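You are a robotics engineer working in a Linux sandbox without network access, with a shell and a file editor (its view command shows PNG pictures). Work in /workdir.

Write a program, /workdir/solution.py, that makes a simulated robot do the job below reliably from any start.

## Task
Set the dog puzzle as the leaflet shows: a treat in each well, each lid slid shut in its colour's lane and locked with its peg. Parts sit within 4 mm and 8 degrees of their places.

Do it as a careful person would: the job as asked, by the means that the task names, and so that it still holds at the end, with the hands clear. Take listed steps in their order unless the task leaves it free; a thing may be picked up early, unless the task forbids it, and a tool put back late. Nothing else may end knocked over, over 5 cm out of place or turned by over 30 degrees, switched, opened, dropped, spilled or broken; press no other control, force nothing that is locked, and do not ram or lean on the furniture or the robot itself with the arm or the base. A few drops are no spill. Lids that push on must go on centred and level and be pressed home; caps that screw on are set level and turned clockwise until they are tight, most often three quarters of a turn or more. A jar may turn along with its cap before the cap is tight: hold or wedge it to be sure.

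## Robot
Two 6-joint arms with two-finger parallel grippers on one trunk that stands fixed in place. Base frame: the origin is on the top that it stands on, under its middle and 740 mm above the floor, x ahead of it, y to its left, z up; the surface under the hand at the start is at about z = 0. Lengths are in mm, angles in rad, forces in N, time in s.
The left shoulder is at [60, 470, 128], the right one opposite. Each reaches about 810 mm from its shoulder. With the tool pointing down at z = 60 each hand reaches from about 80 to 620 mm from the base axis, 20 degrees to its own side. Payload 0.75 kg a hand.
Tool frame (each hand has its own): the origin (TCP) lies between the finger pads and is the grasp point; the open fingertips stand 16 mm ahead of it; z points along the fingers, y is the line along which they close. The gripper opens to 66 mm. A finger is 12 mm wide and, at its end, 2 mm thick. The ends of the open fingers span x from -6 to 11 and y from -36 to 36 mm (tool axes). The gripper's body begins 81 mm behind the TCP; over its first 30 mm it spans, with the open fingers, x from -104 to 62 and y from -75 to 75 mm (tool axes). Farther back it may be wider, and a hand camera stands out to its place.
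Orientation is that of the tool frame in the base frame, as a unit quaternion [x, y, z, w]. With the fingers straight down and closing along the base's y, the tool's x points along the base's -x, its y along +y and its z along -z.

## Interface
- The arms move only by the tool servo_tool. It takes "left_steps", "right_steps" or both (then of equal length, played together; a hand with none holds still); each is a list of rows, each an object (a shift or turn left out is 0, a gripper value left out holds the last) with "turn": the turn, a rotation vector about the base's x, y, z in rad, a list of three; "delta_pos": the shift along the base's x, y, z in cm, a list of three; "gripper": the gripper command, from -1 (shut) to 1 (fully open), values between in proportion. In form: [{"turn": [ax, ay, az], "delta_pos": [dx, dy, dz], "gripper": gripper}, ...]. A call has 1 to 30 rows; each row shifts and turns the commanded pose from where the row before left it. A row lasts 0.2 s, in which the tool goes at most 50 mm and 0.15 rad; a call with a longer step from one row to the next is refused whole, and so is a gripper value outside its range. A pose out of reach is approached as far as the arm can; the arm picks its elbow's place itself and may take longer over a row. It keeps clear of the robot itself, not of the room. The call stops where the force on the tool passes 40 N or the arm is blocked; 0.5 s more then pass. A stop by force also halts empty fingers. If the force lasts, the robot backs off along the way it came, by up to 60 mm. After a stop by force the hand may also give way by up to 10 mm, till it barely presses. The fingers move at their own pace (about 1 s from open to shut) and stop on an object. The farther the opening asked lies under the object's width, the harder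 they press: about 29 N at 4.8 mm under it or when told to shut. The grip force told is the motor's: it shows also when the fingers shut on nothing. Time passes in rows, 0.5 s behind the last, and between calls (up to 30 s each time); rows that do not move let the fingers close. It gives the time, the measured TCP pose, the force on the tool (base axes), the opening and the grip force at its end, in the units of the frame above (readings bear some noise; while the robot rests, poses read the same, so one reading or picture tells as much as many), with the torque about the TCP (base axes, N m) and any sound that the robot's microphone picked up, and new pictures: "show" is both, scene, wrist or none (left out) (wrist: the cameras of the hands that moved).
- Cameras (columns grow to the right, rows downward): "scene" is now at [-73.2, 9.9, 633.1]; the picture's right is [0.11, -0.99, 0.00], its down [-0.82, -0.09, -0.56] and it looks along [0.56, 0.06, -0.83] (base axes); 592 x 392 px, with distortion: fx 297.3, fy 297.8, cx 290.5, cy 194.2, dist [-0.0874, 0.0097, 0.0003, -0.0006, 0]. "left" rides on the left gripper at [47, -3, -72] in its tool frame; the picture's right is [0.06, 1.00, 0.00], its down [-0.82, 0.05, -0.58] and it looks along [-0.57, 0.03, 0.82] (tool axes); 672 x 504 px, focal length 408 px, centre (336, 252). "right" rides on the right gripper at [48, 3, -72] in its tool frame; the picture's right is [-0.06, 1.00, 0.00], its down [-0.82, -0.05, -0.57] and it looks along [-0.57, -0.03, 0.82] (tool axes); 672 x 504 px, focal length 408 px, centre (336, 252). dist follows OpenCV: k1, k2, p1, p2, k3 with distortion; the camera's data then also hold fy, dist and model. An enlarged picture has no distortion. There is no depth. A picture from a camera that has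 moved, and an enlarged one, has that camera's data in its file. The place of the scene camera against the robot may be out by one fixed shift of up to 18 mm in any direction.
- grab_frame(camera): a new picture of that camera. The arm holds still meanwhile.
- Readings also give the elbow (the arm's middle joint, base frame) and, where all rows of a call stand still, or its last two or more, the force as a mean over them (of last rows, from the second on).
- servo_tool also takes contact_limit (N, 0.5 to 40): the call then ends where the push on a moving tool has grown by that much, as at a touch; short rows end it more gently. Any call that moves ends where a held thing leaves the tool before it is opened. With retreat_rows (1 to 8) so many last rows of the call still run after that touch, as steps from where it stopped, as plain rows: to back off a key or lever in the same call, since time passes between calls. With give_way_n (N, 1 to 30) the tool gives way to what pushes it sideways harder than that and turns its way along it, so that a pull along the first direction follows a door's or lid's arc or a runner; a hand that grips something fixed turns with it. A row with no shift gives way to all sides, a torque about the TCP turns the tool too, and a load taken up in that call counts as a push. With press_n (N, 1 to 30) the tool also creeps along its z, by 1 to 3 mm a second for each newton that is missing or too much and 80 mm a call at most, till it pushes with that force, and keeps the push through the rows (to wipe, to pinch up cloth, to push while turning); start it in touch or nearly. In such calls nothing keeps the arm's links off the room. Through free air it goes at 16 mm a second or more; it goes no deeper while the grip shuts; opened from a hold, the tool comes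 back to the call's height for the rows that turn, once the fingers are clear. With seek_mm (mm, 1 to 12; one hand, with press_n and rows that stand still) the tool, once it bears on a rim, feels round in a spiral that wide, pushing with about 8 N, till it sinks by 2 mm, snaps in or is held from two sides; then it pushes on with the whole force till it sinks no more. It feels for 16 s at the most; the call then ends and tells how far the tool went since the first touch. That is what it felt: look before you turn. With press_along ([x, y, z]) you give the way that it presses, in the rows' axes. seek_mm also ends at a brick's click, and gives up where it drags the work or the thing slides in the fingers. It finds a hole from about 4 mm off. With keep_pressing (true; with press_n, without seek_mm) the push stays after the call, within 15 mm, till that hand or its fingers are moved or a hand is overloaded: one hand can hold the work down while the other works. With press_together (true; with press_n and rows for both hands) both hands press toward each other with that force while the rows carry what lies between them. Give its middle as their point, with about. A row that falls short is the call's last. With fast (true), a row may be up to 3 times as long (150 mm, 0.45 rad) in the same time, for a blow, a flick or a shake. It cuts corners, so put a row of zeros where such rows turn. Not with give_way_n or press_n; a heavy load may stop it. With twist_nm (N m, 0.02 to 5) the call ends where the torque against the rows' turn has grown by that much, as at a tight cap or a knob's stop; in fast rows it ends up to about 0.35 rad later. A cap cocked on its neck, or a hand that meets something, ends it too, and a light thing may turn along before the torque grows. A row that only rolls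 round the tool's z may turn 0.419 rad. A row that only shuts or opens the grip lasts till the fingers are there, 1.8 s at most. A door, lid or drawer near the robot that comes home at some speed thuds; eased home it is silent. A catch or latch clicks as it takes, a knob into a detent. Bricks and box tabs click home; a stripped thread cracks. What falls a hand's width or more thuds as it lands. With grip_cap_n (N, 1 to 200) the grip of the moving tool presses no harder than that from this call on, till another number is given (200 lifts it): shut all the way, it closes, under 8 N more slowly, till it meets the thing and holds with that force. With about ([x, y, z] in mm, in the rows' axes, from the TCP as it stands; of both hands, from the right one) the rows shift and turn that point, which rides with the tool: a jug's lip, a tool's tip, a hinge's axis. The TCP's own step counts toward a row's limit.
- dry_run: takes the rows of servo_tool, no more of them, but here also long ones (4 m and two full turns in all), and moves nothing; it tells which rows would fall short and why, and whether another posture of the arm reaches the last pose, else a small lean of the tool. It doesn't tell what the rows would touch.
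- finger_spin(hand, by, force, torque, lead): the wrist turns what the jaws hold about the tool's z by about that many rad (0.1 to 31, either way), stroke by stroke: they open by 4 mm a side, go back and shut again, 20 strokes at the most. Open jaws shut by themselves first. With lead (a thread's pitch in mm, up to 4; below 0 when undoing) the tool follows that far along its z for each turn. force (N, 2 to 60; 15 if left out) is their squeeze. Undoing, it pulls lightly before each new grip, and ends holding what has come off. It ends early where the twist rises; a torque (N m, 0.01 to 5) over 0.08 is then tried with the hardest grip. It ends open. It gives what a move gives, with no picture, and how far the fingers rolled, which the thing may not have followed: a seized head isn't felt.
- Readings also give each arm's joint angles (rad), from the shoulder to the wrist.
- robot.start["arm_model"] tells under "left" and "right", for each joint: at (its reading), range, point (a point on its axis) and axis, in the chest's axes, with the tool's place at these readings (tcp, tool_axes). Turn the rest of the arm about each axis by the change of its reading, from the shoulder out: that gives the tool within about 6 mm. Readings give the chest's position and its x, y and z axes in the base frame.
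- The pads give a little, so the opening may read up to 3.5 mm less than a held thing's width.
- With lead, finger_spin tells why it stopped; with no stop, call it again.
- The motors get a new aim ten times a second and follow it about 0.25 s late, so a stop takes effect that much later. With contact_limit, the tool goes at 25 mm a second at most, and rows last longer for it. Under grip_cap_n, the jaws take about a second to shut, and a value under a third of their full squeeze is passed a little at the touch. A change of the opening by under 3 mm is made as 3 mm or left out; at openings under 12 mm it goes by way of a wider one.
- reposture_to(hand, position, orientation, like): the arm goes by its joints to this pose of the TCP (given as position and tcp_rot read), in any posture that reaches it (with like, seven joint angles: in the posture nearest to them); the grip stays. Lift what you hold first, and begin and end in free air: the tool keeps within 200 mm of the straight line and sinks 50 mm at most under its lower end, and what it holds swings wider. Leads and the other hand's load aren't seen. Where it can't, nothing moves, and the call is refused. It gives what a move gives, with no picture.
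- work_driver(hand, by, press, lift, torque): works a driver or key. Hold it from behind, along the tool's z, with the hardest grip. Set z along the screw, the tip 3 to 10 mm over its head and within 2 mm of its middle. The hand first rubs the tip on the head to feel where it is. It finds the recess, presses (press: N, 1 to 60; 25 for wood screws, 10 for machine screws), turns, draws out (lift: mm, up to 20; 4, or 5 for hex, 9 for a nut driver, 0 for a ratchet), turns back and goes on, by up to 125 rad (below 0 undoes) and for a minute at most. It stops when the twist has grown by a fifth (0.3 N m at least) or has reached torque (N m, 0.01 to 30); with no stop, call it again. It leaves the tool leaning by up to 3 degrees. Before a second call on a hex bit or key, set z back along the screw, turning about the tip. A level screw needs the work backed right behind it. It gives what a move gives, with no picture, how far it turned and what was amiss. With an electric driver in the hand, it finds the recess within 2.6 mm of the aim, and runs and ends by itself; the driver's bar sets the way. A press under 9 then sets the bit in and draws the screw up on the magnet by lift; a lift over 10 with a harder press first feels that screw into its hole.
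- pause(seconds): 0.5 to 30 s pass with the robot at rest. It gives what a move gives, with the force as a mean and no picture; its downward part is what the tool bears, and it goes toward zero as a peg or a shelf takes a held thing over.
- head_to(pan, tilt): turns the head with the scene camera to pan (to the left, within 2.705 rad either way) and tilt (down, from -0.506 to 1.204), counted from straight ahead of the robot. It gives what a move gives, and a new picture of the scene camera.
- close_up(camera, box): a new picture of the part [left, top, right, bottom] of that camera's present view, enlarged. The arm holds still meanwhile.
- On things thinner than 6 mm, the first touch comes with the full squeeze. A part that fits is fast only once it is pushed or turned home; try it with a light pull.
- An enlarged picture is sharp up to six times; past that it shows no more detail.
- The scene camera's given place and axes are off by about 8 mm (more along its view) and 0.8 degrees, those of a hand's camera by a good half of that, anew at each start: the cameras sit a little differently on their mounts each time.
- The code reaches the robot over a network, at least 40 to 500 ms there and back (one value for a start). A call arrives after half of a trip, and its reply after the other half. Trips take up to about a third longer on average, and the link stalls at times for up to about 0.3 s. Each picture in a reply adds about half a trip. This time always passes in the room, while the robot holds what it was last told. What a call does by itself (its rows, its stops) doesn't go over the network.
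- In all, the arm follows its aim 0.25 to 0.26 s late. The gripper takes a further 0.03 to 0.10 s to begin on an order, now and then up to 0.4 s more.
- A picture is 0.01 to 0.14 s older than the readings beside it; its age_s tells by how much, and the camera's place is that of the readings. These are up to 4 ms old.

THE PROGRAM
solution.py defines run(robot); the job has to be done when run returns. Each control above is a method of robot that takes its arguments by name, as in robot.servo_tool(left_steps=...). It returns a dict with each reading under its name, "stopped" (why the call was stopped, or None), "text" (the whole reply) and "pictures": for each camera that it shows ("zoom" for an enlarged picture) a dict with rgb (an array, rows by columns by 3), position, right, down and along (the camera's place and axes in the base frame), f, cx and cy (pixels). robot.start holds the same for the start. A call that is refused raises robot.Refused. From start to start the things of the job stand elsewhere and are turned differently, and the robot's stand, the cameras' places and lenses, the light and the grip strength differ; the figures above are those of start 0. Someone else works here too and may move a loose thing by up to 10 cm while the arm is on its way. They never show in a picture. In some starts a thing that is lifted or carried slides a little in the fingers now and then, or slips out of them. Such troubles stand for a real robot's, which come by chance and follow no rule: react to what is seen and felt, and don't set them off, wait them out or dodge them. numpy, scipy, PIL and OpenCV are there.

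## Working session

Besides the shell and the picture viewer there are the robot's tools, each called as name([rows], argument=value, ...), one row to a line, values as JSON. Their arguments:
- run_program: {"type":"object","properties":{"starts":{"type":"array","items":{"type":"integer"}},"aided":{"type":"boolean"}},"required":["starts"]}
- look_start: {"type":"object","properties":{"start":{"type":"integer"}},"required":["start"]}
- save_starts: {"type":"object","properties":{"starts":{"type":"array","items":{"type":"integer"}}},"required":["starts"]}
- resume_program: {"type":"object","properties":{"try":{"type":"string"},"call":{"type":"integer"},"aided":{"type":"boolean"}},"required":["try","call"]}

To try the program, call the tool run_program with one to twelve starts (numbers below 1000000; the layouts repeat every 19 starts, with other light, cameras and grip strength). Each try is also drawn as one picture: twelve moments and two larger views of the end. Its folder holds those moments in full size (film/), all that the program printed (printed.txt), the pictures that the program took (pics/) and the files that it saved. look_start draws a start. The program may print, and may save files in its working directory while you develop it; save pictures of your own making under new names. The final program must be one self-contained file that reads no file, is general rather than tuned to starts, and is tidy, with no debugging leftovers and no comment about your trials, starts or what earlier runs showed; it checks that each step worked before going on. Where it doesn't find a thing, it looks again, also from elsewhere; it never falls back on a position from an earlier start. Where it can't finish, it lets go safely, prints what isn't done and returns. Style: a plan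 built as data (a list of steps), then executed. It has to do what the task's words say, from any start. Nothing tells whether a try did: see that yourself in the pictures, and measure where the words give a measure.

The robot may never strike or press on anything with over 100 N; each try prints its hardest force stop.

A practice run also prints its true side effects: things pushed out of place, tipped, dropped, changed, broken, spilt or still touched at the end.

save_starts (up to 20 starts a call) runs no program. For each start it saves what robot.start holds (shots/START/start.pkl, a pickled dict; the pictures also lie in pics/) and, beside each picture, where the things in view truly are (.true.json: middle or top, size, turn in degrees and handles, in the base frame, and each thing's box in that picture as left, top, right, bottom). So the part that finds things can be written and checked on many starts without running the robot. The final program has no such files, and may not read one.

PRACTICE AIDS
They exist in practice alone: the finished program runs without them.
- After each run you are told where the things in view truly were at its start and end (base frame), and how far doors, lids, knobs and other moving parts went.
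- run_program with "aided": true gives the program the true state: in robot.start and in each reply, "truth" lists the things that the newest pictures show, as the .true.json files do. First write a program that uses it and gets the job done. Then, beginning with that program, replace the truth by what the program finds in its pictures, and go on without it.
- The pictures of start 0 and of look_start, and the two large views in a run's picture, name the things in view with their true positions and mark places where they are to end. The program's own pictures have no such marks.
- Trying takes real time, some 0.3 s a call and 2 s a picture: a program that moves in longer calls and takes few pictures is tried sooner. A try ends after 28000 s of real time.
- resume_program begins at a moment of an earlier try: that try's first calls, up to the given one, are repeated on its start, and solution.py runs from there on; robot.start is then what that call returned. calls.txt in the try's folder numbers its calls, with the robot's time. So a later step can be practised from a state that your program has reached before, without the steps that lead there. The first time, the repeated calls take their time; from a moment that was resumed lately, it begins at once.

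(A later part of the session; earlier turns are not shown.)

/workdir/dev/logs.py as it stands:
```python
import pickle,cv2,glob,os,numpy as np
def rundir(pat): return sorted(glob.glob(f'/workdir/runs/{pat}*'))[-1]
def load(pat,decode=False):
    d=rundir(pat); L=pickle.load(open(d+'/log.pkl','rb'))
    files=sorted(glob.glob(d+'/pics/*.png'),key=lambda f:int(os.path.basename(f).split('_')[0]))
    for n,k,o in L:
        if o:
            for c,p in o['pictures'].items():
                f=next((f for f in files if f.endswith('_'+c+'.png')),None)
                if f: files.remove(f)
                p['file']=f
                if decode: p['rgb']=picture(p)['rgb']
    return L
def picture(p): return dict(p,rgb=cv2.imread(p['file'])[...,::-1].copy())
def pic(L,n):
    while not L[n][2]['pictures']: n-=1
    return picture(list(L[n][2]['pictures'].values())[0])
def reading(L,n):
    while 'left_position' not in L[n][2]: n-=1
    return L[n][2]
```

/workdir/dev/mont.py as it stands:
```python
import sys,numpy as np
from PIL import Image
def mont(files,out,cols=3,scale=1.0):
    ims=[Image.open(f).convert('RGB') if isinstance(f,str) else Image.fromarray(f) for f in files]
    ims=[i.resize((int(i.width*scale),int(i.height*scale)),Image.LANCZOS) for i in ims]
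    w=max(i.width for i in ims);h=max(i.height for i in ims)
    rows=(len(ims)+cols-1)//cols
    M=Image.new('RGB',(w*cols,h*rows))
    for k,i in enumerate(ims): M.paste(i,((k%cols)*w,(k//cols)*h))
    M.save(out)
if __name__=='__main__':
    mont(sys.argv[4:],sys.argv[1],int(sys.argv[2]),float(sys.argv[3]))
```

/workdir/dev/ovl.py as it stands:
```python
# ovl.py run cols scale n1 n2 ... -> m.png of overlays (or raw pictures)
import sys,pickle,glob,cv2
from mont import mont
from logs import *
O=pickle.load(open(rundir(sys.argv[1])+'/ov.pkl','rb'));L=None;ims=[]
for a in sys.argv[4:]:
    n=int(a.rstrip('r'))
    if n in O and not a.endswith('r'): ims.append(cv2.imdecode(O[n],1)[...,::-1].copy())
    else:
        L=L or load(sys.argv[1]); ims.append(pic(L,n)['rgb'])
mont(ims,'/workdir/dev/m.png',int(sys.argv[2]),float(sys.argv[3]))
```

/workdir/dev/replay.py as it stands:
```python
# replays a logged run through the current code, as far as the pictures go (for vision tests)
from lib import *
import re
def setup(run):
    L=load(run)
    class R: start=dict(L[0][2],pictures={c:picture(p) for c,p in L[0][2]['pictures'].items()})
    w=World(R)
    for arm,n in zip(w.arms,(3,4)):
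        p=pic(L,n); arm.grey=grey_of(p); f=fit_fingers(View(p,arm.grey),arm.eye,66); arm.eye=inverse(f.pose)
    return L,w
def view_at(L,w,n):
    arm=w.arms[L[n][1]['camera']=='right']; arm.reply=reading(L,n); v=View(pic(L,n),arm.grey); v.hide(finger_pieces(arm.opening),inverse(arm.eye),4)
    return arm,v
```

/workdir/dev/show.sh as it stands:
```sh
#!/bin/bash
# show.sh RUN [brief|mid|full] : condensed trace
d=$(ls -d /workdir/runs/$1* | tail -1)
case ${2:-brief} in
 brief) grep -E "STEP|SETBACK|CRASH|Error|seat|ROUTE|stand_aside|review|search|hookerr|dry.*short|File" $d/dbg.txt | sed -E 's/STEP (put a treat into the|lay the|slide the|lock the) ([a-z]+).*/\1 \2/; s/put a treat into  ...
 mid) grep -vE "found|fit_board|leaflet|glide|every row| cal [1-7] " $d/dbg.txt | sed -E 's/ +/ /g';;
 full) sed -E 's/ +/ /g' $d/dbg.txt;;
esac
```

```bash
cd /workdir; dev/show.sh 011 mid | awk '$2<1100' | cut -c1-220 | head -230
```

```text
 3 9 fingers 0.85
 4 9 fingers 0.98
 25 77 cal 8 chi 19.2 (1.1 0.1 -0.4 -0.8 -2.1 -2.2) (173.8 15.5 0.0) h91.8 t0.0 err(1.8 2.5 0.0)0.8
 29 87 STEP put a treat into the red lane's well
 29 87 plan right lean -0 span 374
 31 93 part 91/107 90/107 (306.0 -210.6 5.0) h1.9 t0.0 err(5.0 4.4 1.0)-0.1
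 31 93 plan right lean -0 span 370
 33 98 part 91/108 89/108 (306.4 -209.7 5.1) h3.6 t0.0 err(5.4 5.3 1.1)1.6
 33 98 plan right lean -0 span 371
 38 104 part 130/143 130/143 (306.2 -210.3 4.8) h2.9 t0.0 err(5.2 4.7 0.8)0.9
 43 111 grip 0.0 -> 24.7 4.4
 45 114 load 94/105 pad (0.2 -0.4 11.9) lean 1.4 side 0.9 (307.5 -209.9 81.9) h2.2 t2.3 err(5.5 4.1 -0.1)0.2
 45 114 insert
 48 122 load 95/105 pad (0.2 -0.8 11.4) lean 3.3 side 1.1 (130.4 -104.8 82.7) h167.4 t1.8 err(4.4 1.2 1.7)1.4
 48 122 board 295/366 153/280 182/245 (173.9 15.7 0.1) h91.6 t0.0 err(1.9 2.7 0.1)0.6
 53 128 load 91/106 pad (0.1 -0.6 11.5) lean 1.3 side 0.9 (129.0 -97.3 47.2) h166.6 t2.1 err(4.0 1.7 2.2)1.6
 53 128 board 161/217 125/209 94/128 (173.9 15.4 0.6) h91.8 t0.1 err(1.9 2.4 0.6)0.8
 61 137 grip 31.7 -> 31.5 0.1
 64 140 board 406/476 240/388 234/367 (173.7 15.3 0.5) h91.8 t0.0 err(1.7 2.3 0.5)0.8
 64 140 part 83/117 seat (-113.4 49.9 10.1) h-0.1 t0.2 true(-113.1 51.0 10.0)
 64 140 STEP put a treat into the blue lane's well
 64 140 plan right lean -0 span 317
 66 147 part 91/107 91/107 (278.5 -263.3 4.4) h-0.1 t0.0 err(5.5 4.7 0.4)-2.1
 66 147 plan right lean -0 span 317
 71 154 part 124/144 123/144 (278.7 -263.6 4.9) h1.4 t0.0 err(5.7 4.4 0.9)-0.6
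 75 160 grip 0.0 -> 24.7 4.6
 77 162 load 100/105 pad (-0.8 0.8 12.2) lean 4.8 side 0.7 (281.3 -263.6 83.6) h-1.7 t5.3 err(6.3 3.4 0.6)-3.7
 77 162 insert
 79 168 load 95/105 pad (-0.8 0.8 12.2) lean 4.8 side 0.8 (127.9 -30.5 81.7) h137.5 t1.4 err(2.9 0.5 1.7)-1.5
 79 168 board 238/285 116/189 159/322 (173.8 15.2 0.0) h91.8 t0.1 err(1.8 2.2 0.0)0.8
 83 172 load 85/104 pad (-0.9 0.9 12.2) lean 3.8 side 0.7 (127.3 -23.9 49.9) h136.5 t0.5 err(3.3 1.1 1.9)-1.5
 83 172 board 177/214 89/148 133/223 (174.0 15.5 0.4) h91.8 t0.0 err(2.0 2.5 0.4)0.8
 89 181 grip 31.7 -> 31.5 0.0
 92 184 board 355/400 161/268 253/482 (173.8 15.7 0.2) h91.8 t0.1 err(1.8 2.7 0.2)0.8
 92 184 part 77/113 seat (-39.1 47.1 10.1) h0.5 t0.1 true(-39.2 47.7 10.0)
 92 184 STEP put a treat into the yellow lane's well
 92 184 plan right lean -0 span 396
 94 189 part 81/107 80/107 (360.0 -238.0 3.5) h-3.6 t0.0 err(6.0 5.0 -0.5)-5.6
 94 189 plan right lean -0 span 391
 96 196 part 90/111 92/111 (359.6 -237.2 4.3) h0.0 t0.0 err(5.6 5.8 0.3)-2.0
 96 196 plan right lean -0 span 392
 101 202 part 111/145 113/144 (359.7 -237.7 4.3) h-2.0 t0.0 err(5.7 5.3 0.3)-4.0
 106 209 grip 0.0 -> 24.7 4.4
 108 212 load 103/104 pad (-0.0 0.5 11.0) lean 2.8 side 0.9 (363.0 -236.7 82.3) h-0.2 t3.0 err(6.0 4.3 -0.7)-2.2
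 108 212 insert
 111 220 load 92/101 pad (-0.1 0.3 10.8) lean 3.7 side 0.9 (127.2 46.7 78.8) h166.2 t1.3 err(2.2 1.7 1.8)-1.8
 111 220 board 157/185 74/134 116/263 (174.0 15.5 -0.0) h91.8 t0.1 err(2.0 2.5 -0.0)0.8
 114 223 load 86/102 pad (-0.1 0.4 10.9) lean 3.1 side 0.8 (124.4 51.9 48.8) h167.9 t0.3 err(2.4 0.9 0.8)-1.1
 114 223 board 114/146 45/95 88/198 (174.3 15.0 0.2) h91.8 t0.0 err(2.3 2.0 0.2)0.8
 119 230 grip 31.7 -> 31.5 0.1
 122 233 board 232/267 80/147 154/374 (174.1 15.7 -0.1) h91.9 t0.1 err(2.1 2.7 -0.1)0.9
 122 233 part 71/113 seat (37.8 48.8 10.1) h-0.2 t0.1 true(38.9 49.3 10.0)
 122 233 STEP put a treat into the green lane's well
 122 233 plan right lean -20 span 270
 124 239 part 89/100 91/100 (332.6 -291.4 3.5) h-0.9 t0.0 err(6.6 4.6 -0.5)-2.9
 124 239 plan right lean -20 span 271
 129 246 part 136/153 138/153 (332.8 -291.8 4.2) h-2.1 t0.0 err(6.8 4.2 0.2)-4.1
 133 252 grip 0.0 -> 24.7 4.8
 135 254 load 93/105 pad (-1.0 -0.4 12.3) lean -16.6 side 0.5 (336.8 -289.2 83.4) h-1.8 t4.7 err(8.8 4.8 -0.6)-3.8
 135 254 insert
 137 260 load 95/105 pad (-0.6 -0.2 11.9) lean -17.2 side 0.7 (124.5 120.7 76.0) h60.7 t1.5 err(0.5 1.7 1.0)-4.3
 137 260 board 98/127 4/24 67/162 (174.2 15.4 0.2) h91.8 t0.0 err(2.2 2.4 0.2)0.8
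 141 264 load 95/105 pad (-0.5 -0.1 11.8) lean -17.1 side 0.7 (122.3 125.3 47.7) h63.1 t1.1 err(1.3 1.3 0.7)-3.9
 141 264 board 85/106 6/23 49/133 (174.6 15.3 0.3) h92.0 t0.0 err(2.6 2.3 0.3)1.0
 146 271 grip 31.7 -> 31.5 0.0
 149 274 board 123/149 0/0 79/238 (174.3 15.6 -0.3) h91.9 t0.0 err(2.3 2.6 -0.3)0.9
 149 274 part 59/86 seat (110.1 48.6 10.0) h-0.1 t0.0 true(110.9 48.1 10.0)
 149 274 STEP lay the red lid into its lane
 149 274 plan right lean -20 span 534
 151 277 part 103/103 103/103 (369.7 40.6 -0.1) h86.4 t0.0 err(1.7 5.6 -0.1)0.4
 151 277 plan right lean -20 span 535
 156 284 part 154/154 154/154 (369.9 40.2 0.0) h86.5 t0.2 err(1.9 5.2 0.0)0.5
 163 293 grip 0.0 -> 20.5 21.8
 165 295 load 136/146 pad (0.1 0.0 14.2) lean -20.6 side -0.3 (371.7 44.4 79.9) h86.7 t0.5 err(2.7 5.4 0.9)0.7
 165 295 insert
 167 300 load 94/145 99/146 pad (0.0 -0.1 14.4) lean -20.2 side -0.0 (200.8 -99.5 79.0) h92.1 t0.4 err(3.8 2.5 1.0)1.1
 167 300 board 134/169 107/166 71/122 (173.7 15.6 0.1) h91.7 t0.1 err(1.7 2.6 0.1)0.7
 170 304 load 111/146 pad (0.1 0.0 14.4) lean -21.1 side -0.4 (196.3 -95.9 48.7) h92.2 t1.4 err(4.3 2.1 0.7)1.2
 170 304 board 132/167 105/169 54/97 (174.0 15.6 -0.0) h91.8 t0.0 err(2.0 2.6 -0.0)0.8
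 183 318 SETBACK nudge the right arm stopped: stopped in row 1 (right hand): the force on the tool passed its limit at 40 N (the readings are from after the stop); the commanded pose is now the measured one
 183 318 recover
 184 319 grip 0.0 -> 20.5 22.5
 188 329 scene board (173.8 15.6 0.0) h91.8 t0.0 err(1.8 2.6 0.0)0.8
 188 329 STEP lay the red lid into its lane
 188 329 insert
 190 336 load 67/136 82/137 pad (-2.4 1.7 15.4) lean -11.2 side -1.0 (201.6 -94.2 79.7) h90.4 t10.0 err(7.6 7.8 3.7)-0.6
 190 336 board 140/185 103/182 74/132 (174.1 15.8 0.1) h91.7 t0.0 err(2.1 2.8 0.1)0.7
 195 343 load 97/138 103/146 pad (-0.6 0.4 14.0) lean -17.7 side -2.6 (195.4 -99.7 48.2) h93.0 t6.7 err(4.4 1.3 0.2)2.0
 195 343 board 132/164 105/172 60/96 (174.0 15.7 0.2) h91.7 t0.0 err(2.0 2.7 0.2)0.7
 212 362 grip 27.5 -> 27.4 0.0
 215 365 board 245/284 158/252 131/264 (174.0 16.0 -0.1) h91.8 t0.1 err(2.0 3.0 -0.1)0.8
 215 365 part 101/111 seat (-112.1 -20.8 27.9) h0.2 t2.1 true(-113.3 -18.0 30.0)
 215 365 STEP slide the red lid shut
 217 368 board 457/522 226/369 263/423 (173.6 15.7 0.6) h91.7 t0.2 err(1.6 2.7 0.6)0.7
 217 368 part 143/160 seat (-112.3 -18.4 28.2) h0.1 t1.0 true(-113.3 -18.0 30.0)
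 232 390 grip 43.6 -> 43.7 0.1
 235 392 board 406/463 183/314 260/463 (173.7 15.8 -0.6) h91.7 t0.0 err(1.7 2.8 -0.6)0.7
 235 392 part 62/64 seat (-112.6 49.5 28.9) h-0.0 t1.3 true(-113.1 51.0 30.0)
 235 392 STEP lay the blue lid into its lane
 236 392 plan left lean -0 span 208
 240 407 part 152/160 151/160 (128.0 301.8 -0.0) h95.6 t0.1 err(-2.0 0.8 -0.0)0.6
 241 407 plan left lean -0 span 209
 246 414 part 138/146 123/146 (128.1 301.6 -0.5) h95.9 t0.2 err(-1.9 0.6 -0.5)0.9
 251 421 grip 0.0 -> 20.5 21.9
 253 424 load 126/126 pad (0.3 -0.2 15.3) lean -0.3 side -1.1 (129.5 300.8 83.8) h96.1 t1.5 err(-1.5 1.8 0.8)1.1
 253 424 insert
 256 433 load 101/127 pad (1.4 -0.2 16.5) lean -0.7 side -1.3 (196.6 -14.0 75.1) h-88.1 t1.3 err(2.6 4.0 0.1)0.9
 256 433 board 139/170 102/130 114/192 (173.8 15.9 -0.2) h91.7 t0.0 err(1.8 2.9 -0.2)0.7
 261 438 load 102/126 pad (1.3 -0.2 16.5) lean -0.6 side -1.5 (194.5 -21.1 46.4) h-88.4 t0.5 err(2.5 2.9 -0.6)0.6
 261 438 board 123/152 69/115 81/145 (173.5 15.7 0.0) h91.8 t0.1 err(1.5 2.7 0.0)0.8
 267 445 grip 27.5 -> 27.7 0.0
 270 448 board 263/288 106/204 143/351 (173.7 15.9 0.0) h91.7 t0.1 err(1.7 2.9 0.0)0.7
 270 448 part 141/160 seat (-38.1 -19.9 30.3) h0.0 t0.8 true(-37.3 -19.4 30.0)
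 270 448 STEP slide the blue lid shut
 273 462 board 324/364 142/233 228/509 (173.8 16.0 0.6) h91.6 t0.1 err(1.8 3.0 0.6)0.6
 273 462 part 113/117 seat (-38.1 -20.1 30.2) h0.4 t0.1 true(-37.3 -19.4 30.0)
 287 481 grip 43.6 -> 44.1 0.1
 290 483 board 284/323 124/199 204/461 (173.9 16.0 -0.4) h91.8 t0.1 err(1.9 3.0 -0.4)0.8
 290 483 part 48/61 seat (-36.8 49.7 29.1) h0.0 t1.1 true(-37.1 50.7 30.0)
 290 483 STEP lay the yellow lid into its lane
 290 483 plan left lean -0 span 398
 294 495 part 159/160 160/160 (425.9 356.4 0.2) h156.9 t0.1 err(-2.1 6.4 0.2)0.9
 294 495 plan left lean -0 span 399
 299 502 part 137/144 138/144 (425.6 356.8 0.4) h157.1 t0.1 err(-2.4 6.8 0.4)1.1
 303 508 grip 0.0 -> 20.5 22.1
 305 511 load 128/128 pad (0.1 -0.2 16.5) lean 0.3 side -0.9 (427.7 356.0 81.8) h156.9 t1.1 err(-2.3 6.0 0.8)0.9
 305 511 insert
 307 516 load 127/128 pad (0.1 -0.1 16.6) lean 0.4 side -0.8 (190.4 61.0 78.5) h92.7 t2.3 err(1.4 3.0 1.5)0.7
 307 516 board 159/175 96/179 97/142 (173.6 15.4 -0.1) h91.8 t0.0 err(1.6 2.4 -0.1)0.8
 311 521 load 123/126 pad (0.0 -0.0 16.8) lean 0.6 side -0.7 (192.9 53.7 49.6) h91.5 t1.2 err(1.9 2.7 0.6)0.5
 311 521 board 138/159 99/156 79/125 (173.5 15.6 0.0) h91.7 t0.0 err(1.5 2.6 0.0)0.7
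 316 528 grip 27.5 -> 27.4 0.2
 319 530 board 263/284 183/387 135/195 (173.7 15.5 0.0) h91.8 t0.1 err(1.7 2.5 0.0)0.8
 319 530 part 154/155 seat (37.6 -19.8 30.3) h-0.3 t1.5 true(37.7 -19.7 30.0)
 319 530 STEP slide the yellow lid shut
 321 533 board 295/330 202/434 124/208 (173.7 15.5 0.1) h91.7 t0.1 err(1.7 2.5 0.1)0.7
 321 533 part 147/158 seat (37.2 -19.8 30.1) h-0.1 t2.3 true(37.7 -19.7 30.0)
 335 554 grip 43.6 -> 43.7 0.0
 338 557 board 211/233 126/382 77/145 (173.9 15.7 -0.3) h91.7 t0.0 err(1.9 2.7 -0.3)0.7
 338 557 part 59/64 seat (38.1 49.5 28.6) h-0.1 t1.4 true(37.9 50.3 30.0)
 338 557 STEP lay the green lid into its lane
 338 557 plan left lean -0 span 393
 340 562 part 147/160 152/160 (331.0 206.8 -0.0) h92.6 t0.1 err(-1.0 3.8 -0.0)0.6
 340 562 plan left lean -0 span 393
 345 568 part 116/140 114/139 (330.9 206.5 -0.7) h92.6 t0.1 err(-1.1 3.5 -0.7)0.6
 349 575 grip 0.0 -> 20.5 21.8
 351 578 load 119/124 pad (1.5 0.4 15.6) lean -0.0 side -0.7 (332.7 204.1 83.2) h92.6 t0.7 err(-0.3 4.1 1.2)0.6
 351 578 insert
 353 581 load 121/123 pad (1.4 0.4 15.4) lean 0.3 side -0.7 (191.7 132.5 75.7) h91.9 t1.3 err(0.7 2.5 0.7)0.9
 353 581 board 195/212 81/131 120/181 (173.9 15.7 0.1) h91.8 t0.0 err(1.9 2.7 0.1)0.8
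 357 585 load 96/120 pad (1.3 0.5 15.4) lean 0.8 side -0.5 (191.3 128.9 47.6) h92.2 t1.0 err(1.3 1.9 1.6)1.2
 357 585 board 140/154 55/85 99/156 (173.7 15.6 0.9) h91.8 t0.1 err(1.7 2.6 0.9)0.8
 362 591 grip 27.5 -> 27.4 0.1
 365 594 board 381/408 184/398 180/307 (174.0 15.7 -0.0) h91.8 t0.1 err(2.0 2.7 -0.0)0.8
 365 594 part 151/160 seat (111.8 -19.3 29.6) h-0.6 t3.5 true(112.7 -19.0 30.0)
 365 594 STEP slide the green lid shut
 367 596 board 400/429 213/342 210/325 (173.7 15.7 -0.0) h91.7 t0.1 err(1.7 2.7 -0.0)0.7
 367 596 part 128/139 seat (111.2 -19.1 28.5) h-0.4 t0.5 true(112.7 -19.0 30.0)
 381 617 grip 43.6 -> 44.1 0.0
 384 620 board 324/350 176/314 140/229 (174.2 15.5 0.0) h91.7 t0.1 err(2.2 2.5 0.0)0.7
 384 620 part 61/65 seat (112.2 49.5 28.6) h0.0 t1.4 true(111.9 50.1 30.0)
 384 620 STEP lock the red lid with its peg
 384 620 plan right lean -0 span 522
 388 634 part 122/124 123/124 (418.7 -109.0 1.3) h1.1 t0.1 err(3.7 7.0 1.3)-0.9
 388 634 plan right lean -0 span 523
 393 640 part 159/160 159/160 (419.0 -109.0 1.3) h0.6 t0.2 err(4.0 7.0 1.3)-1.4
 397 646 grip 0.0 -> 23.2 21.8
 399 649 load 106/110 pad (0.0 -1.7 37.9) lean -1.5 side -0.5 (422.1 -106.4 80.9) h0.6 t1.3 err(4.1 6.6 -0.1)-0.4
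 399 649 insert
 401 654 load 68/109 70/109 pad (0.1 -1.6 38.1) lean -1.5 side -0.6 (184.3 -95.2 77.4) h90.1 t1.2 err(4.3 1.8 0.4)-0.9
 401 654 board 144/177 89/255 64/126 (173.0 16.0 0.5) h91.7 t0.0 err(1.0 3.0 0.5)0.7
 405 658 load 57/109 64/111 pad (0.4 1.1 41.1) lean -4.6 side -1.3 (178.0 -96.4 46.0) h92.9 t3.4 err(4.0 1.6 -2.0)-0.1
 405 658 board 117/142 67/210 41/85 (173.3 15.7 0.5) h91.5 t0.0 err(1.3 2.7 0.5)0.5
 425 682 grip 30.2 -> 30.0 0.1
 428 685 board 145/158 93/252 44/87 (173.2 16.0 0.1) h91.6 t0.1 err(1.2 3.0 0.1)0.6
 428 685 part 69/95 seat (-112.2 -1.0 10.9) h-0.1 t0.1 true(-112.0 -0.0 10.0)
 428 685 STEP lock the blue lid with its peg
 428 685 plan left lean -0 span 491
 431 696 part 138/140 138/140 (436.2 185.8 0.9) h48.1 t0.1 err(-0.8 5.8 0.9)1.1
 431 696 plan left lean -0 span 490
 436 702 part 160/160 160/160 (436.2 185.7 0.7) h47.9 t0.1 err(-0.8 5.7 0.7)0.9
 440 708 grip 0.0 -> 20.9 22.0
 442 711 load 96/97 pad (0.1 1.1 38.4) lean 0.5 side 0.6 (439.9 184.2 78.9) h47.6 t0.6 err(-0.1 6.2 -0.1)0.6
 442 711 insert
 444 717 load 33/99 42/95 pad (0.5 6.1 46.1) lean 12.0 side 0.4 (160.8 -13.9 71.1) h-87.4 t12.5 err(-11.2 3.1 -4.9)0.6
 444 717 board 128/163 76/158 63/146 (174.1 15.8 0.5) h91.7 t0.1 err(2.1 2.8 0.5)0.7
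 448 722 load 42/95 88/111 pad (-0.9 8.1 57.1) lean 25.6 side 0.7 (161.7 -23.1 40.6) h-88.0 t13.4 err(-19.3 1.9 -13.4)1.0
 448 722 board 102/142 83/145 59/121 (174.0 16.2 0.3) h91.7 t0.1 err(2.0 3.2 0.3)0.7
 448 722 SETBACK insert the blue peg cannot be set the way it is held now
 448 722 recover
 449 724 grip 0.0 -> 20.9 22.3
 454 735 scene board (173.9 15.6 0.0) h91.8 t0.0 err(1.9 2.6 0.0)0.8
 454 735 STEP lock the blue lid with its peg
 454 735 insert
 456 743 load 58/108 58/110 pad (-0.9 7.6 57.1) lean 26.3 side 0.5 (177.3 -11.0 74.9) h-177.3 t3.1 err(2.3 17.0 -16.1)1.7
 456 743 board 174/208 94/177 75/196 (174.1 16.0 -0.4) h91.7 t0.1 err(2.1 3.0 -0.4)0.7
 461 749 load 66/113 70/114 pad (-0.8 7.9 58.4) lean 25.9 side 0.3 (175.1 -21.8 42.5) h-178.4 t0.4 err(2.1 14.2 -18.5)1.6
 461 749 board 130/154 95/164 63/141 (174.0 16.1 -0.1) h91.8 t0.1 err(2.0 3.1 -0.1)0.8
 481 772 grip 27.9 -> 28.1 0.1
 484 775 board 172/211 128/201 109/199 (174.0 15.8 -0.1) h91.9 t0.0 err(2.0 2.8 -0.1)0.9
 484 775 part 64/127 64/127 158/160 seat (-55.5 -2.3 40.9) h-0.6 t78.4 true(-30.0 -1.5 30.0)
 484 775 SETBACK insert the blue peg does not sit right
 484 775 recover
 487 784 scene board (173.9 15.5 0.0) h91.8 t0.0 err(1.9 2.5 0.0)0.8
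 488 786 STEP lock the blue lid with its peg
 490 792 board 200/231 112/249 85/190 (173.4 16.2 0.5) h91.6 t0.0 err(1.4 3.2 0.5)0.6
 490 792 part 53/128 125/147 113/160 seat (-56.7 -2.2 39.0) h1.3 t85.0 true(-30.0 -1.5 30.0)
 491 792 plan right lean -60 span 352
 493 800 board 124/133 99/132 70/123 (174.2 15.9 0.4) h91.7 t0.1 err(2.2 2.9 0.4)0.7
 493 800 part 40/112 141/160 150/160 seat (-55.7 -2.1 40.9) h1.2 t79.9 true(-30.0 -1.5 30.0)
 494 800 plan left lean 50 span 399
 497 815 board 124/135 93/251 65/92 (174.1 15.8 -0.4) h91.6 t0.0 err(2.1 2.8 -0.4)0.6
 497 815 part 37/85 136/142 68/134 seat (-54.6 -2.2 41.1) h-0.1 t78.1 true(-30.0 -1.5 30.0)
 498 815 plan left lean 50 span 404
 501 820 board 93/102 73/167 56/78 (173.7 15.7 0.0) h91.7 t0.1 err(1.7 2.7 0.0)0.7
 501 820 part 25/80 134/138 seat (-54.6 -2.3 41.0) h-0.2 t78.0 true(-30.0 -1.5 30.0)
 505 827 grip 0.0 -> 20.9 21.2
 507 829 load 95/99 pad (0.9 -0.0 41.1) lean 49.5 side -0.9 (178.4 -41.9 86.8) h91.4 t77.7 err(3.4 -22.9 10.8)3.4
 507 829 stand_aside
 509 839 load 101/102 pad (0.4 -0.0 40.6) lean 50.5 side -0.9 (336.0 122.0 78.5) h-149.5 t1.5 err(2.0 5.0 1.5)0.5
 523 856 grip 27.9 -> 28.1 0.2
 525 858 STEP lock the blue lid with its peg
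 525 858 plan left lean -0 span 467
 527 863 part 144/145 144/144 (337.7 121.6 1.0) h30.1 t0.1 err(0.7 4.6 1.0)1.1
 527 863 plan left lean -0 span 465
 532 869 part 160/160 160/160 (337.9 121.7 0.9) h29.9 t0.1 err(0.9 4.7 0.9)0.9
 536 876 grip 0.0 -> 20.9 22.5
 538 879 load 94/99 pad (0.0 1.0 37.7) lean -0.8 side -0.3 (339.4 118.9 82.3) h30.5 t0.9 err(1.4 4.9 0.3)1.5
 538 879 insert
 540 883 load 94/98 pad (0.0 0.9 38.0) lean -0.6 side -0.4 (175.4 -16.2 76.3) h91.7 t0.4 err(3.4 2.8 0.3)0.7
```

```bash
cd /workdir; dev/show.sh 011 mid | awk '$1>=540 && $2<1150' | cut -c1-200 | head -70; dev/show.sh 011 full | grep glide | awk '$2<1030' | sed -n '1,200p' | cut -c1-420 | awk '$1>=160 && $1<=235 || $1>=399 && $1<=428'
```

```text
 540 883 load 94/98 pad (0.0 0.9 38.0) lean -0.6 side -0.4 (175.4 -16.2 76.3) h91.7 t0.4 err(3.4 2.8 0.3)0.7
 540 883 board 136/162 82/171 59/134 (173.7 15.5 0.0) h91.7 t0.0 err(1.7 2.5 0.0)0.7
 543 886 load 91/98 pad (0.1 0.9 37.8) lean -0.7 side -0.4 (175.6 -21.9 48.6) h92.0 t1.0 err(2.6 2.1 0.6)1.0
 543 886 board 109/131 69/135 56/117 (173.4 15.4 0.1) h91.7 t0.0 err(1.4 2.4 0.1)0.7
 551 897 grip 27.9 -> 28.1 0.0
 554 900 board 173/192 118/196 96/166 (173.5 15.7 -0.1) h91.7 t0.1 err(1.5 2.7 -0.1)0.7
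 554 900 part 106/121 seat (-37.7 -0.6 10.4) h-0.1 t0.1 true(-37.0 0.6 10.0)
 554 900 STEP lock the yellow lid with its peg
 554 900 plan right lean -10 span 465
 557 911 part 127/145 130/145 (486.9 -243.8 1.1) h34.4 t0.1 err(5.9 7.2 1.1)0.4
 557 911 plan right lean -10 span 468
 559 914 part 129/145 129/145 (487.0 -243.4 1.5) h34.7 t0.2 err(6.0 7.6 1.5)0.7
 559 914 plan right lean -10 span 468
 564 920 part 159/160 159/160 (487.2 -243.8 0.7) h34.7 t0.2 err(6.2 7.2 0.7)0.7
 568 926 grip 0.0 -> 22.0 21.9
 570 929 load 109/109 pad (0.0 0.1 39.8) lean -9.6 side -0.2 (489.2 -243.3 80.0) h33.7 t0.4 err(6.2 6.7 0.0)0.7
 570 929 insert
 572 934 load 107/108 pad (-0.2 0.2 39.8) lean -9.9 side -0.0 (179.5 53.6 76.3) h91.0 t0.5 err(1.5 1.6 0.3)1.0
 572 934 board 130/178 42/115 76/239 (173.6 15.2 -0.2) h91.9 t0.0 err(1.6 2.2 -0.2)0.9
 576 938 load 104/108 pad (-0.6 0.6 40.5) lean -10.5 side -0.3 (173.0 52.3 48.2) h91.7 t1.1 err(2.0 1.3 0.2)0.7
 576 938 board 108/149 43/93 77/193 (173.8 15.5 -0.0) h91.6 t0.1 err(1.8 2.5 -0.0)0.6
 584 949 grip 29.0 -> 28.9 0.0
 587 952 board 176/211 57/103 117/293 (173.4 15.4 -0.1) h91.7 t0.0 err(1.4 2.4 -0.1)0.7
 587 952 part 85/110 seat (36.9 -0.6 11.0) h0.1 t0.6 true(37.0 -0.6 10.0)
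 587 952 STEP lock the green lid with its peg
 587 952 plan left lean -0 span 310
 590 963 part 119/125 120/125 (306.1 329.6 1.8) h66.4 t0.1 err(-2.9 3.6 1.8)1.4
 590 963 plan left lean -0 span 310
 595 970 part 158/160 158/160 (306.1 329.8 1.5) h66.3 t0.2 err(-2.9 3.8 1.5)1.3
 599 976 grip 0.0 -> 16.0 21.5
 601 979 load 91/106 pad (1.4 0.3 39.3) lean 0.5 side -0.1 (309.4 328.2 83.1) h65.8 t1.9 err(-1.6 3.2 2.1)-0.2
 601 979 insert
 603 986 load 53/105 54/108 pad (-2.8 0.6 42.4) lean -4.9 side -0.6 (166.4 135.6 75.2) h-89.4 t6.5 err(-0.6 3.6 -0.8)-1.4
 603 986 board 138/156 46/100 68/117 (173.6 15.7 -0.1) h91.6 t0.1 err(1.6 2.7 -0.1)0.6
 607 991 load 51/109 52/108 pad (-1.1 0.3 42.3) lean -0.3 side -0.2 (171.4 126.8 48.3) h-80.8 t4.8 err(1.4 -1.2 -0.7)6.2
 607 991 board 119/149 43/117 67/120 (173.7 15.7 -0.0) h91.7 t0.1 err(1.7 2.7 -0.0)0.7
 630 1020 grip 23.0 -> 23.2 0.1
 633 1023 board 254/277 150/269 145/206 (173.8 15.8 -0.2) h91.8 t0.1 err(1.8 2.8 -0.2)0.8
 633 1023 part 88/104 seat (112.8 -1.1 11.7) h-2.4 t0.2 true(113.0 -1.0 10.0)
 633 1023 review
 636 1036 board 136/171 95/260 63/127 (172.9 15.8 -0.1) h91.8 t0.1 err(0.9 2.8 -0.1)0.8
 636 1036 part 58/66 seat (-112.5 49.4 29.1) h0.1 t0.4 true(-113.1 51.0 30.0)
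 638 1038 board 172/200 134/256 70/130 (173.3 16.0 0.4) h91.7 t0.1 err(1.3 3.0 0.4)0.7
 638 1038 part 75/76 seat (-112.3 -1.2 11.5) h0.0 t0.2 true(-112.0 -0.0 10.0)
 640 1041 board 175/211 118/189 99/167 (173.0 15.6 -0.1) h91.8 t0.0 err(1.0 2.6 -0.1)0.8
 640 1041 part 61/66 seat (-38.7 49.1 28.5) h-0.1 t1.3 true(-37.1 50.7 30.0)
 642 1044 board 171/204 123/204 106/173 (173.0 16.2 0.8) h91.7 t0.1 err(1.0 3.2 0.8)0.7
 642 1044 part 90/95 seat (-37.7 -0.8 10.7) h0.0 t0.3 true(-37.0 0.6 10.0)
 644 1047 board 152/199 83/133 108/293 (173.7 15.5 -0.1) h91.8 t0.1 err(1.7 2.5 -0.1)0.8
 644 1047 SETBACK watch_part the yellow lid is not where it was
 644 1047 part 17/18 18/19 None
 644 1047 recover
 648 1057 scene board (173.9 15.6 0.0) h91.7 t0.0 err(1.9 2.6 0.0)0.7
 654 1074 board 187/242 115/220 138/238 (173.6 15.3 0.0) h91.9 t0.1 err(1.6 2.3 0.0)0.9
 654 1074 part 76/76 seat (37.0 -1.1 11.0) h-0.0 t0.1 true(37.0 -0.6 10.0)
 656 1077 board 144/199 85/161 111/288 (173.9 15.4 -0.2) h91.8 t0.0 err(1.9 2.4 -0.2)0.8
 656 1077 part 60/67 seat (113.1 49.4 28.8) h0.1 t0.8 true(111.9 50.1 30.0)
 658 1079 board 168/210 73/154 121/300 (173.7 15.4 -0.2) h91.7 t0.1 err(1.7 2.4 -0.2)0.7
 658 1079 part 68/71 seat (112.8 -1.1 12.0) h-2.2 t0.1 true(113.0 -1.0 10.0)
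 658 1079 STEP lay the yellow lid into its lane
 162 291 glide (0.0 -1.0 -28.8) (1.6 0.9 -17.4) (0.0 -1.5 -8.7) (1.1 -0.1 -0.7) (-0.2 1.3 0.6) (0.2 1.7 2.4) (-0.5 0.3 2.5) z17 F(-4 -6 2)
 167 300 glide (-3.7 3.3 -3.9) z75 F(3 6 0)
 169 304 glide (-3.7 3.3 -31.9) (0.9 1.3 -9.6) (0.7 -0.6 -1.6) z47 F(2 2 3)
 174 308 glide (1.1 -0.4 -7.0) (0.2 -1.0 -0.4) (-0.7 1.4 1.9) (0.3 1.1 2.0) (0.2 0.6 1.7) z42 F(-2 -2 2)
 183 318 glide (0.2 0.6 -9.3) (-0.1 -1.2 -6.4) (-0.3 0.1 -4.0) (-0.4 0.5 -2.5) (-0.6 0.3 -2.1) (-0.8 0.2 -2.0) (-0.8 0.3 -1.8) (-0.8 0.2 -1.8) (-0.9 0.2 -1.8) (-1.0 0.0 -1.7) z31 F(0 -2 1)
 191 339 glide (-4.2 -1.9 -4.6) (1.8 -3.1 -5.8) z75 F(-4 -7 -1)
 194 343 glide (1.7 -3.1 -33.8) (1.5 1.3 -11.4) (-0.7 1.2 -3.4) (-0.4 0.5 0.3) z47 F(-0 -1 2)
 198 347 glide (2.0 3.5 -6.4) (-1.2 -0.5 -1.7) (-0.7 0.3 -2.3) (0.3 0.1 -2.0) z42 F(2 7 -2)
 208 358 glide (0.3 0.1 -13.0) (0.3 -0.1 -13.0) (-0.5 -1.8 -12.7) (0.2 0.4 -7.0) (0.2 -0.5 -4.1) (-0.7 -0.6 -2.9) (-0.9 -0.8 -2.6) (-1.0 -0.7 -2.5) (-0.8 -0.7 -2.6) (-0.9 -0.7 -2.6) z31 F(2 2 -3)
 211 361 glide (0.0 0.0 -2.3) (0.2 0.0 -2.5) (-0.1 -0.5 -1.7) (-0.2 -0.6 -1.2) z44 F(3 3 6)
 218 370 glide (-0.5 0.5 -15.5) (0.2 1.6 -4.9) z73 F(0 2 3)
 221 375 glide (0.2 1.6 -24.9) (-0.1 -0.4 -13.5) (0.0 0.7 -5.9) (-0.2 0.1 0.2) z53 F(0 2 4)
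 228 385 glide (-67.6 -1.9 0.1) (-59.3 -1.6 -0.7) (-46.7 -1.1 -0.1) (-35.7 -1.0 -0.3) (-23.5 -1.3 -0.3) (-12.7 0.2 0.2) (-3.5 -1.0 -0.5) (-0.3 1.1 0.2) z53 F(1 5 -3)
 231 388 glide (-9.8 0.8 0.2) (-4.5 -0.9 -0.3) (-2.1 -0.3 -0.3) (-1.6 2.2 0.2) z53 F(2 -1 -2)
 402 655 glide (-7.0 -1.2 -1.9) (0.6 -0.7 -2.2) z75 F(3 9 0)
 404 658 glide (0.6 -0.7 -30.2) (0.6 0.6 -9.9) (-0.2 0.2 -1.6) z47 F(1 1 2)
 411 665 glide (-0.7 -0.4 -11.3) (-0.2 -0.4 -3.9) (0.2 0.2 -2.1) (0.4 0.7 -1.6) (0.3 -0.9 -1.4) (0.3 -0.8 -1.4) (0.4 0.4 -0.8) z35 F(0 2 0)
 420 675 glide (0.4 0.4 -11.8) (-1.5 -0.5 -11.2) (-0.7 0.2 -9.2) (-0.2 -0.1 -5.1) (0.0 -0.9 -3.2) (-1.0 -0.9 -1.7) (-0.2 0.2 3.6) (0.3 0.5 3.6) (0.9 0.6 1.9) (1.1 0.9 1.2) z24 F(0 0 -4)
 424 681 glide (0.0 0.0 -11.0) (-0.5 -0.6 -3.3) (-0.7 -0.6 -3.2) (-1.2 -1.2 -2.2) (-1.7 -1.0 0.2) z53 F(2 1 10)
```

```bash
cd /workdir; python dev/ovl.py 011 3 0.8 401 405 444 448 603 607 190 170 540
```

```text
(no output)
```

View /workdir/dev/m.png

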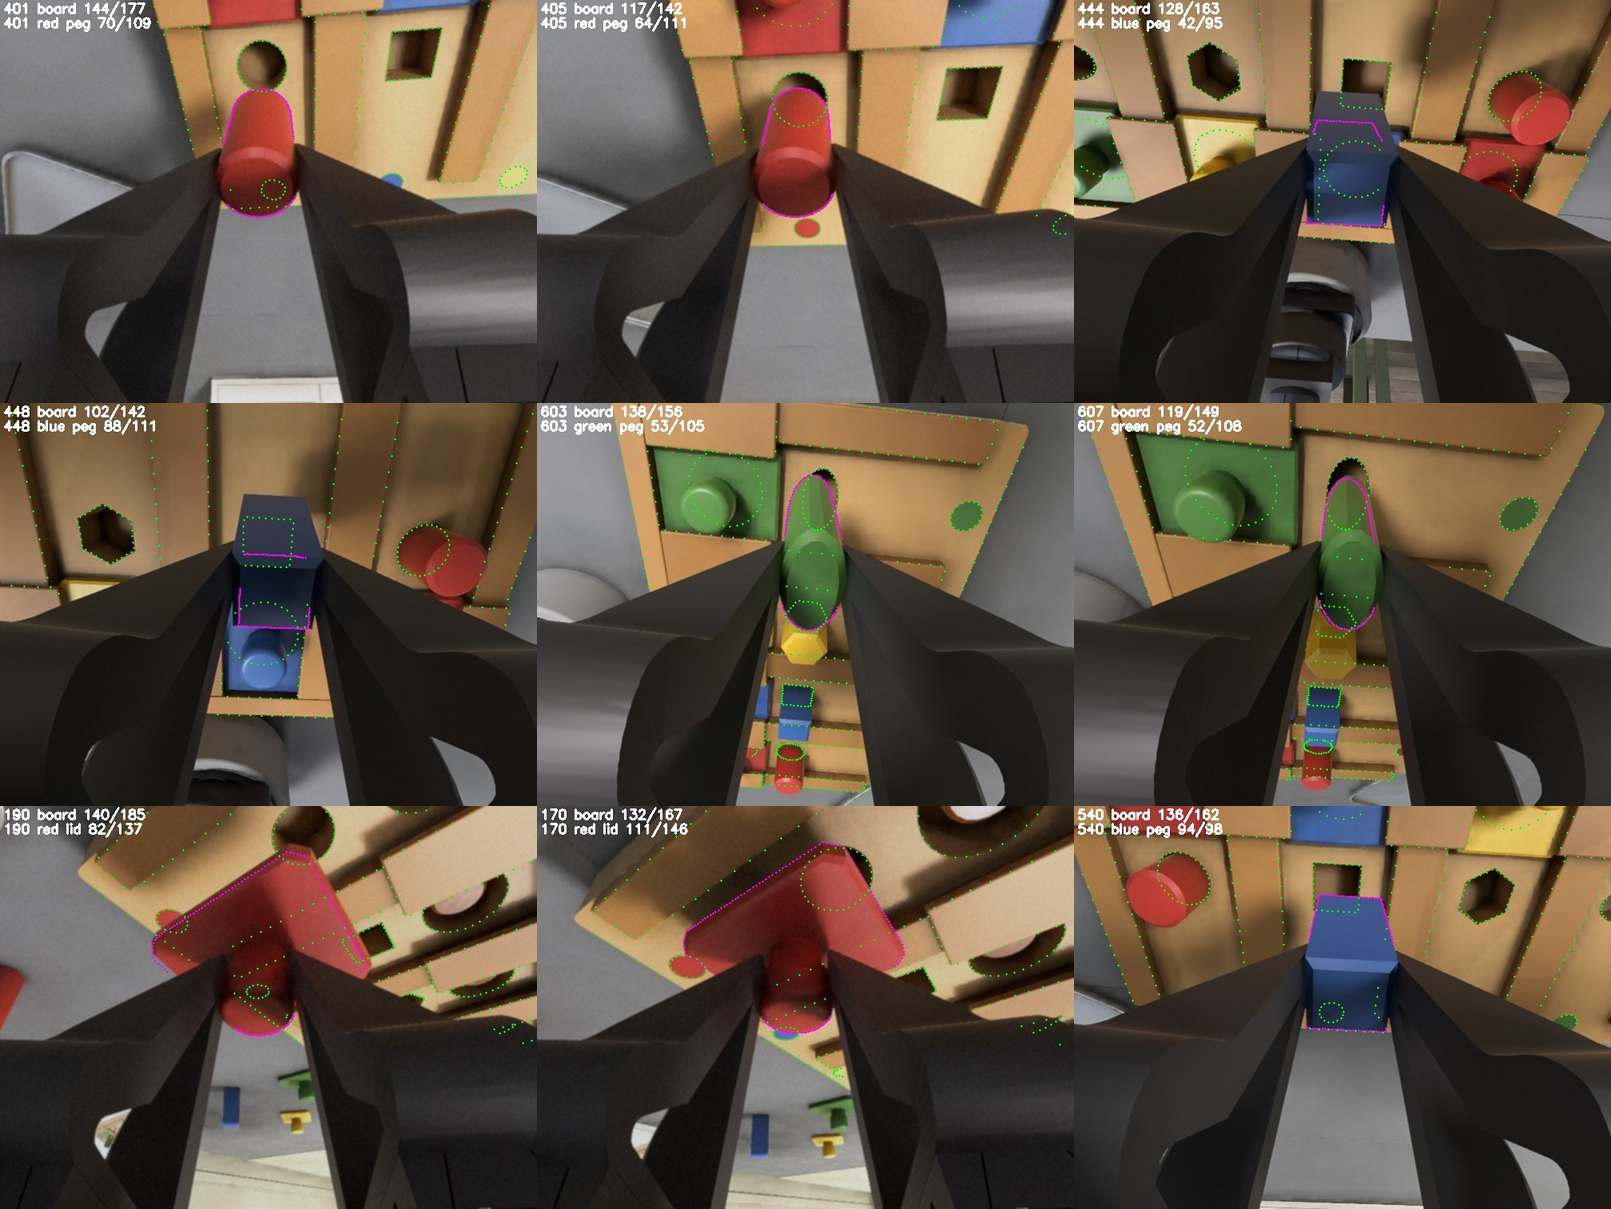

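```bash
cd /workdir; cat dev/lib.py dev/mont.py | head -60; cat > dev/t4.py <<'E'
# zoomed raw crops + labels for cases
import sys
from replay import *
from mont import mont
L,w=setup(sys.argv[1]); ims=[]
PAL=np.array([[128,128,128],[255,0,0],[0,0,255],[255,255,0],[0,200,0],[120,60,20],[230,180,110],[0,0,0],[255,255,255]],np.uint8)
for n in map(int,sys.argv[2:]):
    arm,v=view_at(L,w,n)
    c=(slice(70,310),slice(250,430))
    ims+= [cv2.resize(np.clip(v.image[c]*1.3,0,255).astype(np.uint8),None,fx=2.2,fy=2.2,interpolation=cv2.INTER_CUBIC)]
    ims+= [cv2.resize(PAL[v.labels[c]],None,fx=2.2,fy=2.2,interpolation=cv2.INTER_NEAREST)]
mont(ims,'/workdir/dev/m.png',4,1.0)
E
cd dev; python t4.py 011 401 405 444 448 603 607
```

```text
import sys,glob,types,numpy as np
sys.path.insert(0,'/workdir/dev')
from logs import load,pic,picture,rundir,reading
from mont import mont
exec(compile(''.join(open(f).read() for f in sorted(glob.glob('/workdir/src/*.py'))),'/tmp/all.py','exec'))
open('/tmp/all.py','w').write(''.join(open(f).read() for f in sorted(glob.glob('/workdir/src/*.py'))))
np.set_printoptions(precision=2,suppress=True,linewidth=200)
def truth_pose(t): return shift(*t['centre'][:2],t['foot_top_z'][0])@turn(2,t['yaw']*DEG)
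def find(o,n): 
    r=[t for t in o['truth'] if n in t['name']];return r[0] if r else None
def draw(view,outline,pose,im=None,col=(0,255,0)):
    im=np.clip(view.image,0,255).astype(np.uint8).copy() if im is None else im
    P=outline(view,pose)[0];px=view.project(transform(pose,P))
    for u,k in zip(px,view.shows(px)):
        if np.abs(u).max()<3000: cv2.circle(im,tuple(np.rint(u).astype(int).tolist()),1,col if k else (255,0,255),-1)
    return im
PAL=np.array([[150,150,150],[255,0,0],[0,0,255],[255,255,0],[0,200,0],[140,60,0],[230,190,130],[0,0,0],[255,255,255]],np.uint8)
NAMES={'red sl':LIDS[RED],'blue sl':LIDS[BLUE],'yellow sl':LIDS[YELLOW],'green sl':LIDS[GREEN],'round':PEGS[RED],'square':PEGS[BLUE],'six':PEGS[YELLOW],'oval':PEGS[GREEN],'dog treat':TREAT}
import sys,numpy as np
from PIL import Image
def mont(files,out,cols=3,scale=1.0):
    ims=[Image.open(f).convert('RGB') if isinstance(f,str) else Image.fromarray(f) for f in files]
    ims=[i.resize((int(i.width*scale),int(i.height*scale)),Image.LANCZOS) for i in ims]
    w=max(i.width for i in ims);h=max(i.height for i in ims)
    rows=(len(ims)+cols-1)//cols
    M=Image.new('RGB',(w*cols,h*rows))
    for k,i in enumerate(ims): M.paste(i,((k%cols)*w,(k//cols)*h))
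    M.save(out)
if __name__=='__main__':
    mont(sys.argv[4:],sys.argv[1],int(sys.argv[2]),float(sys.argv[3]))
```

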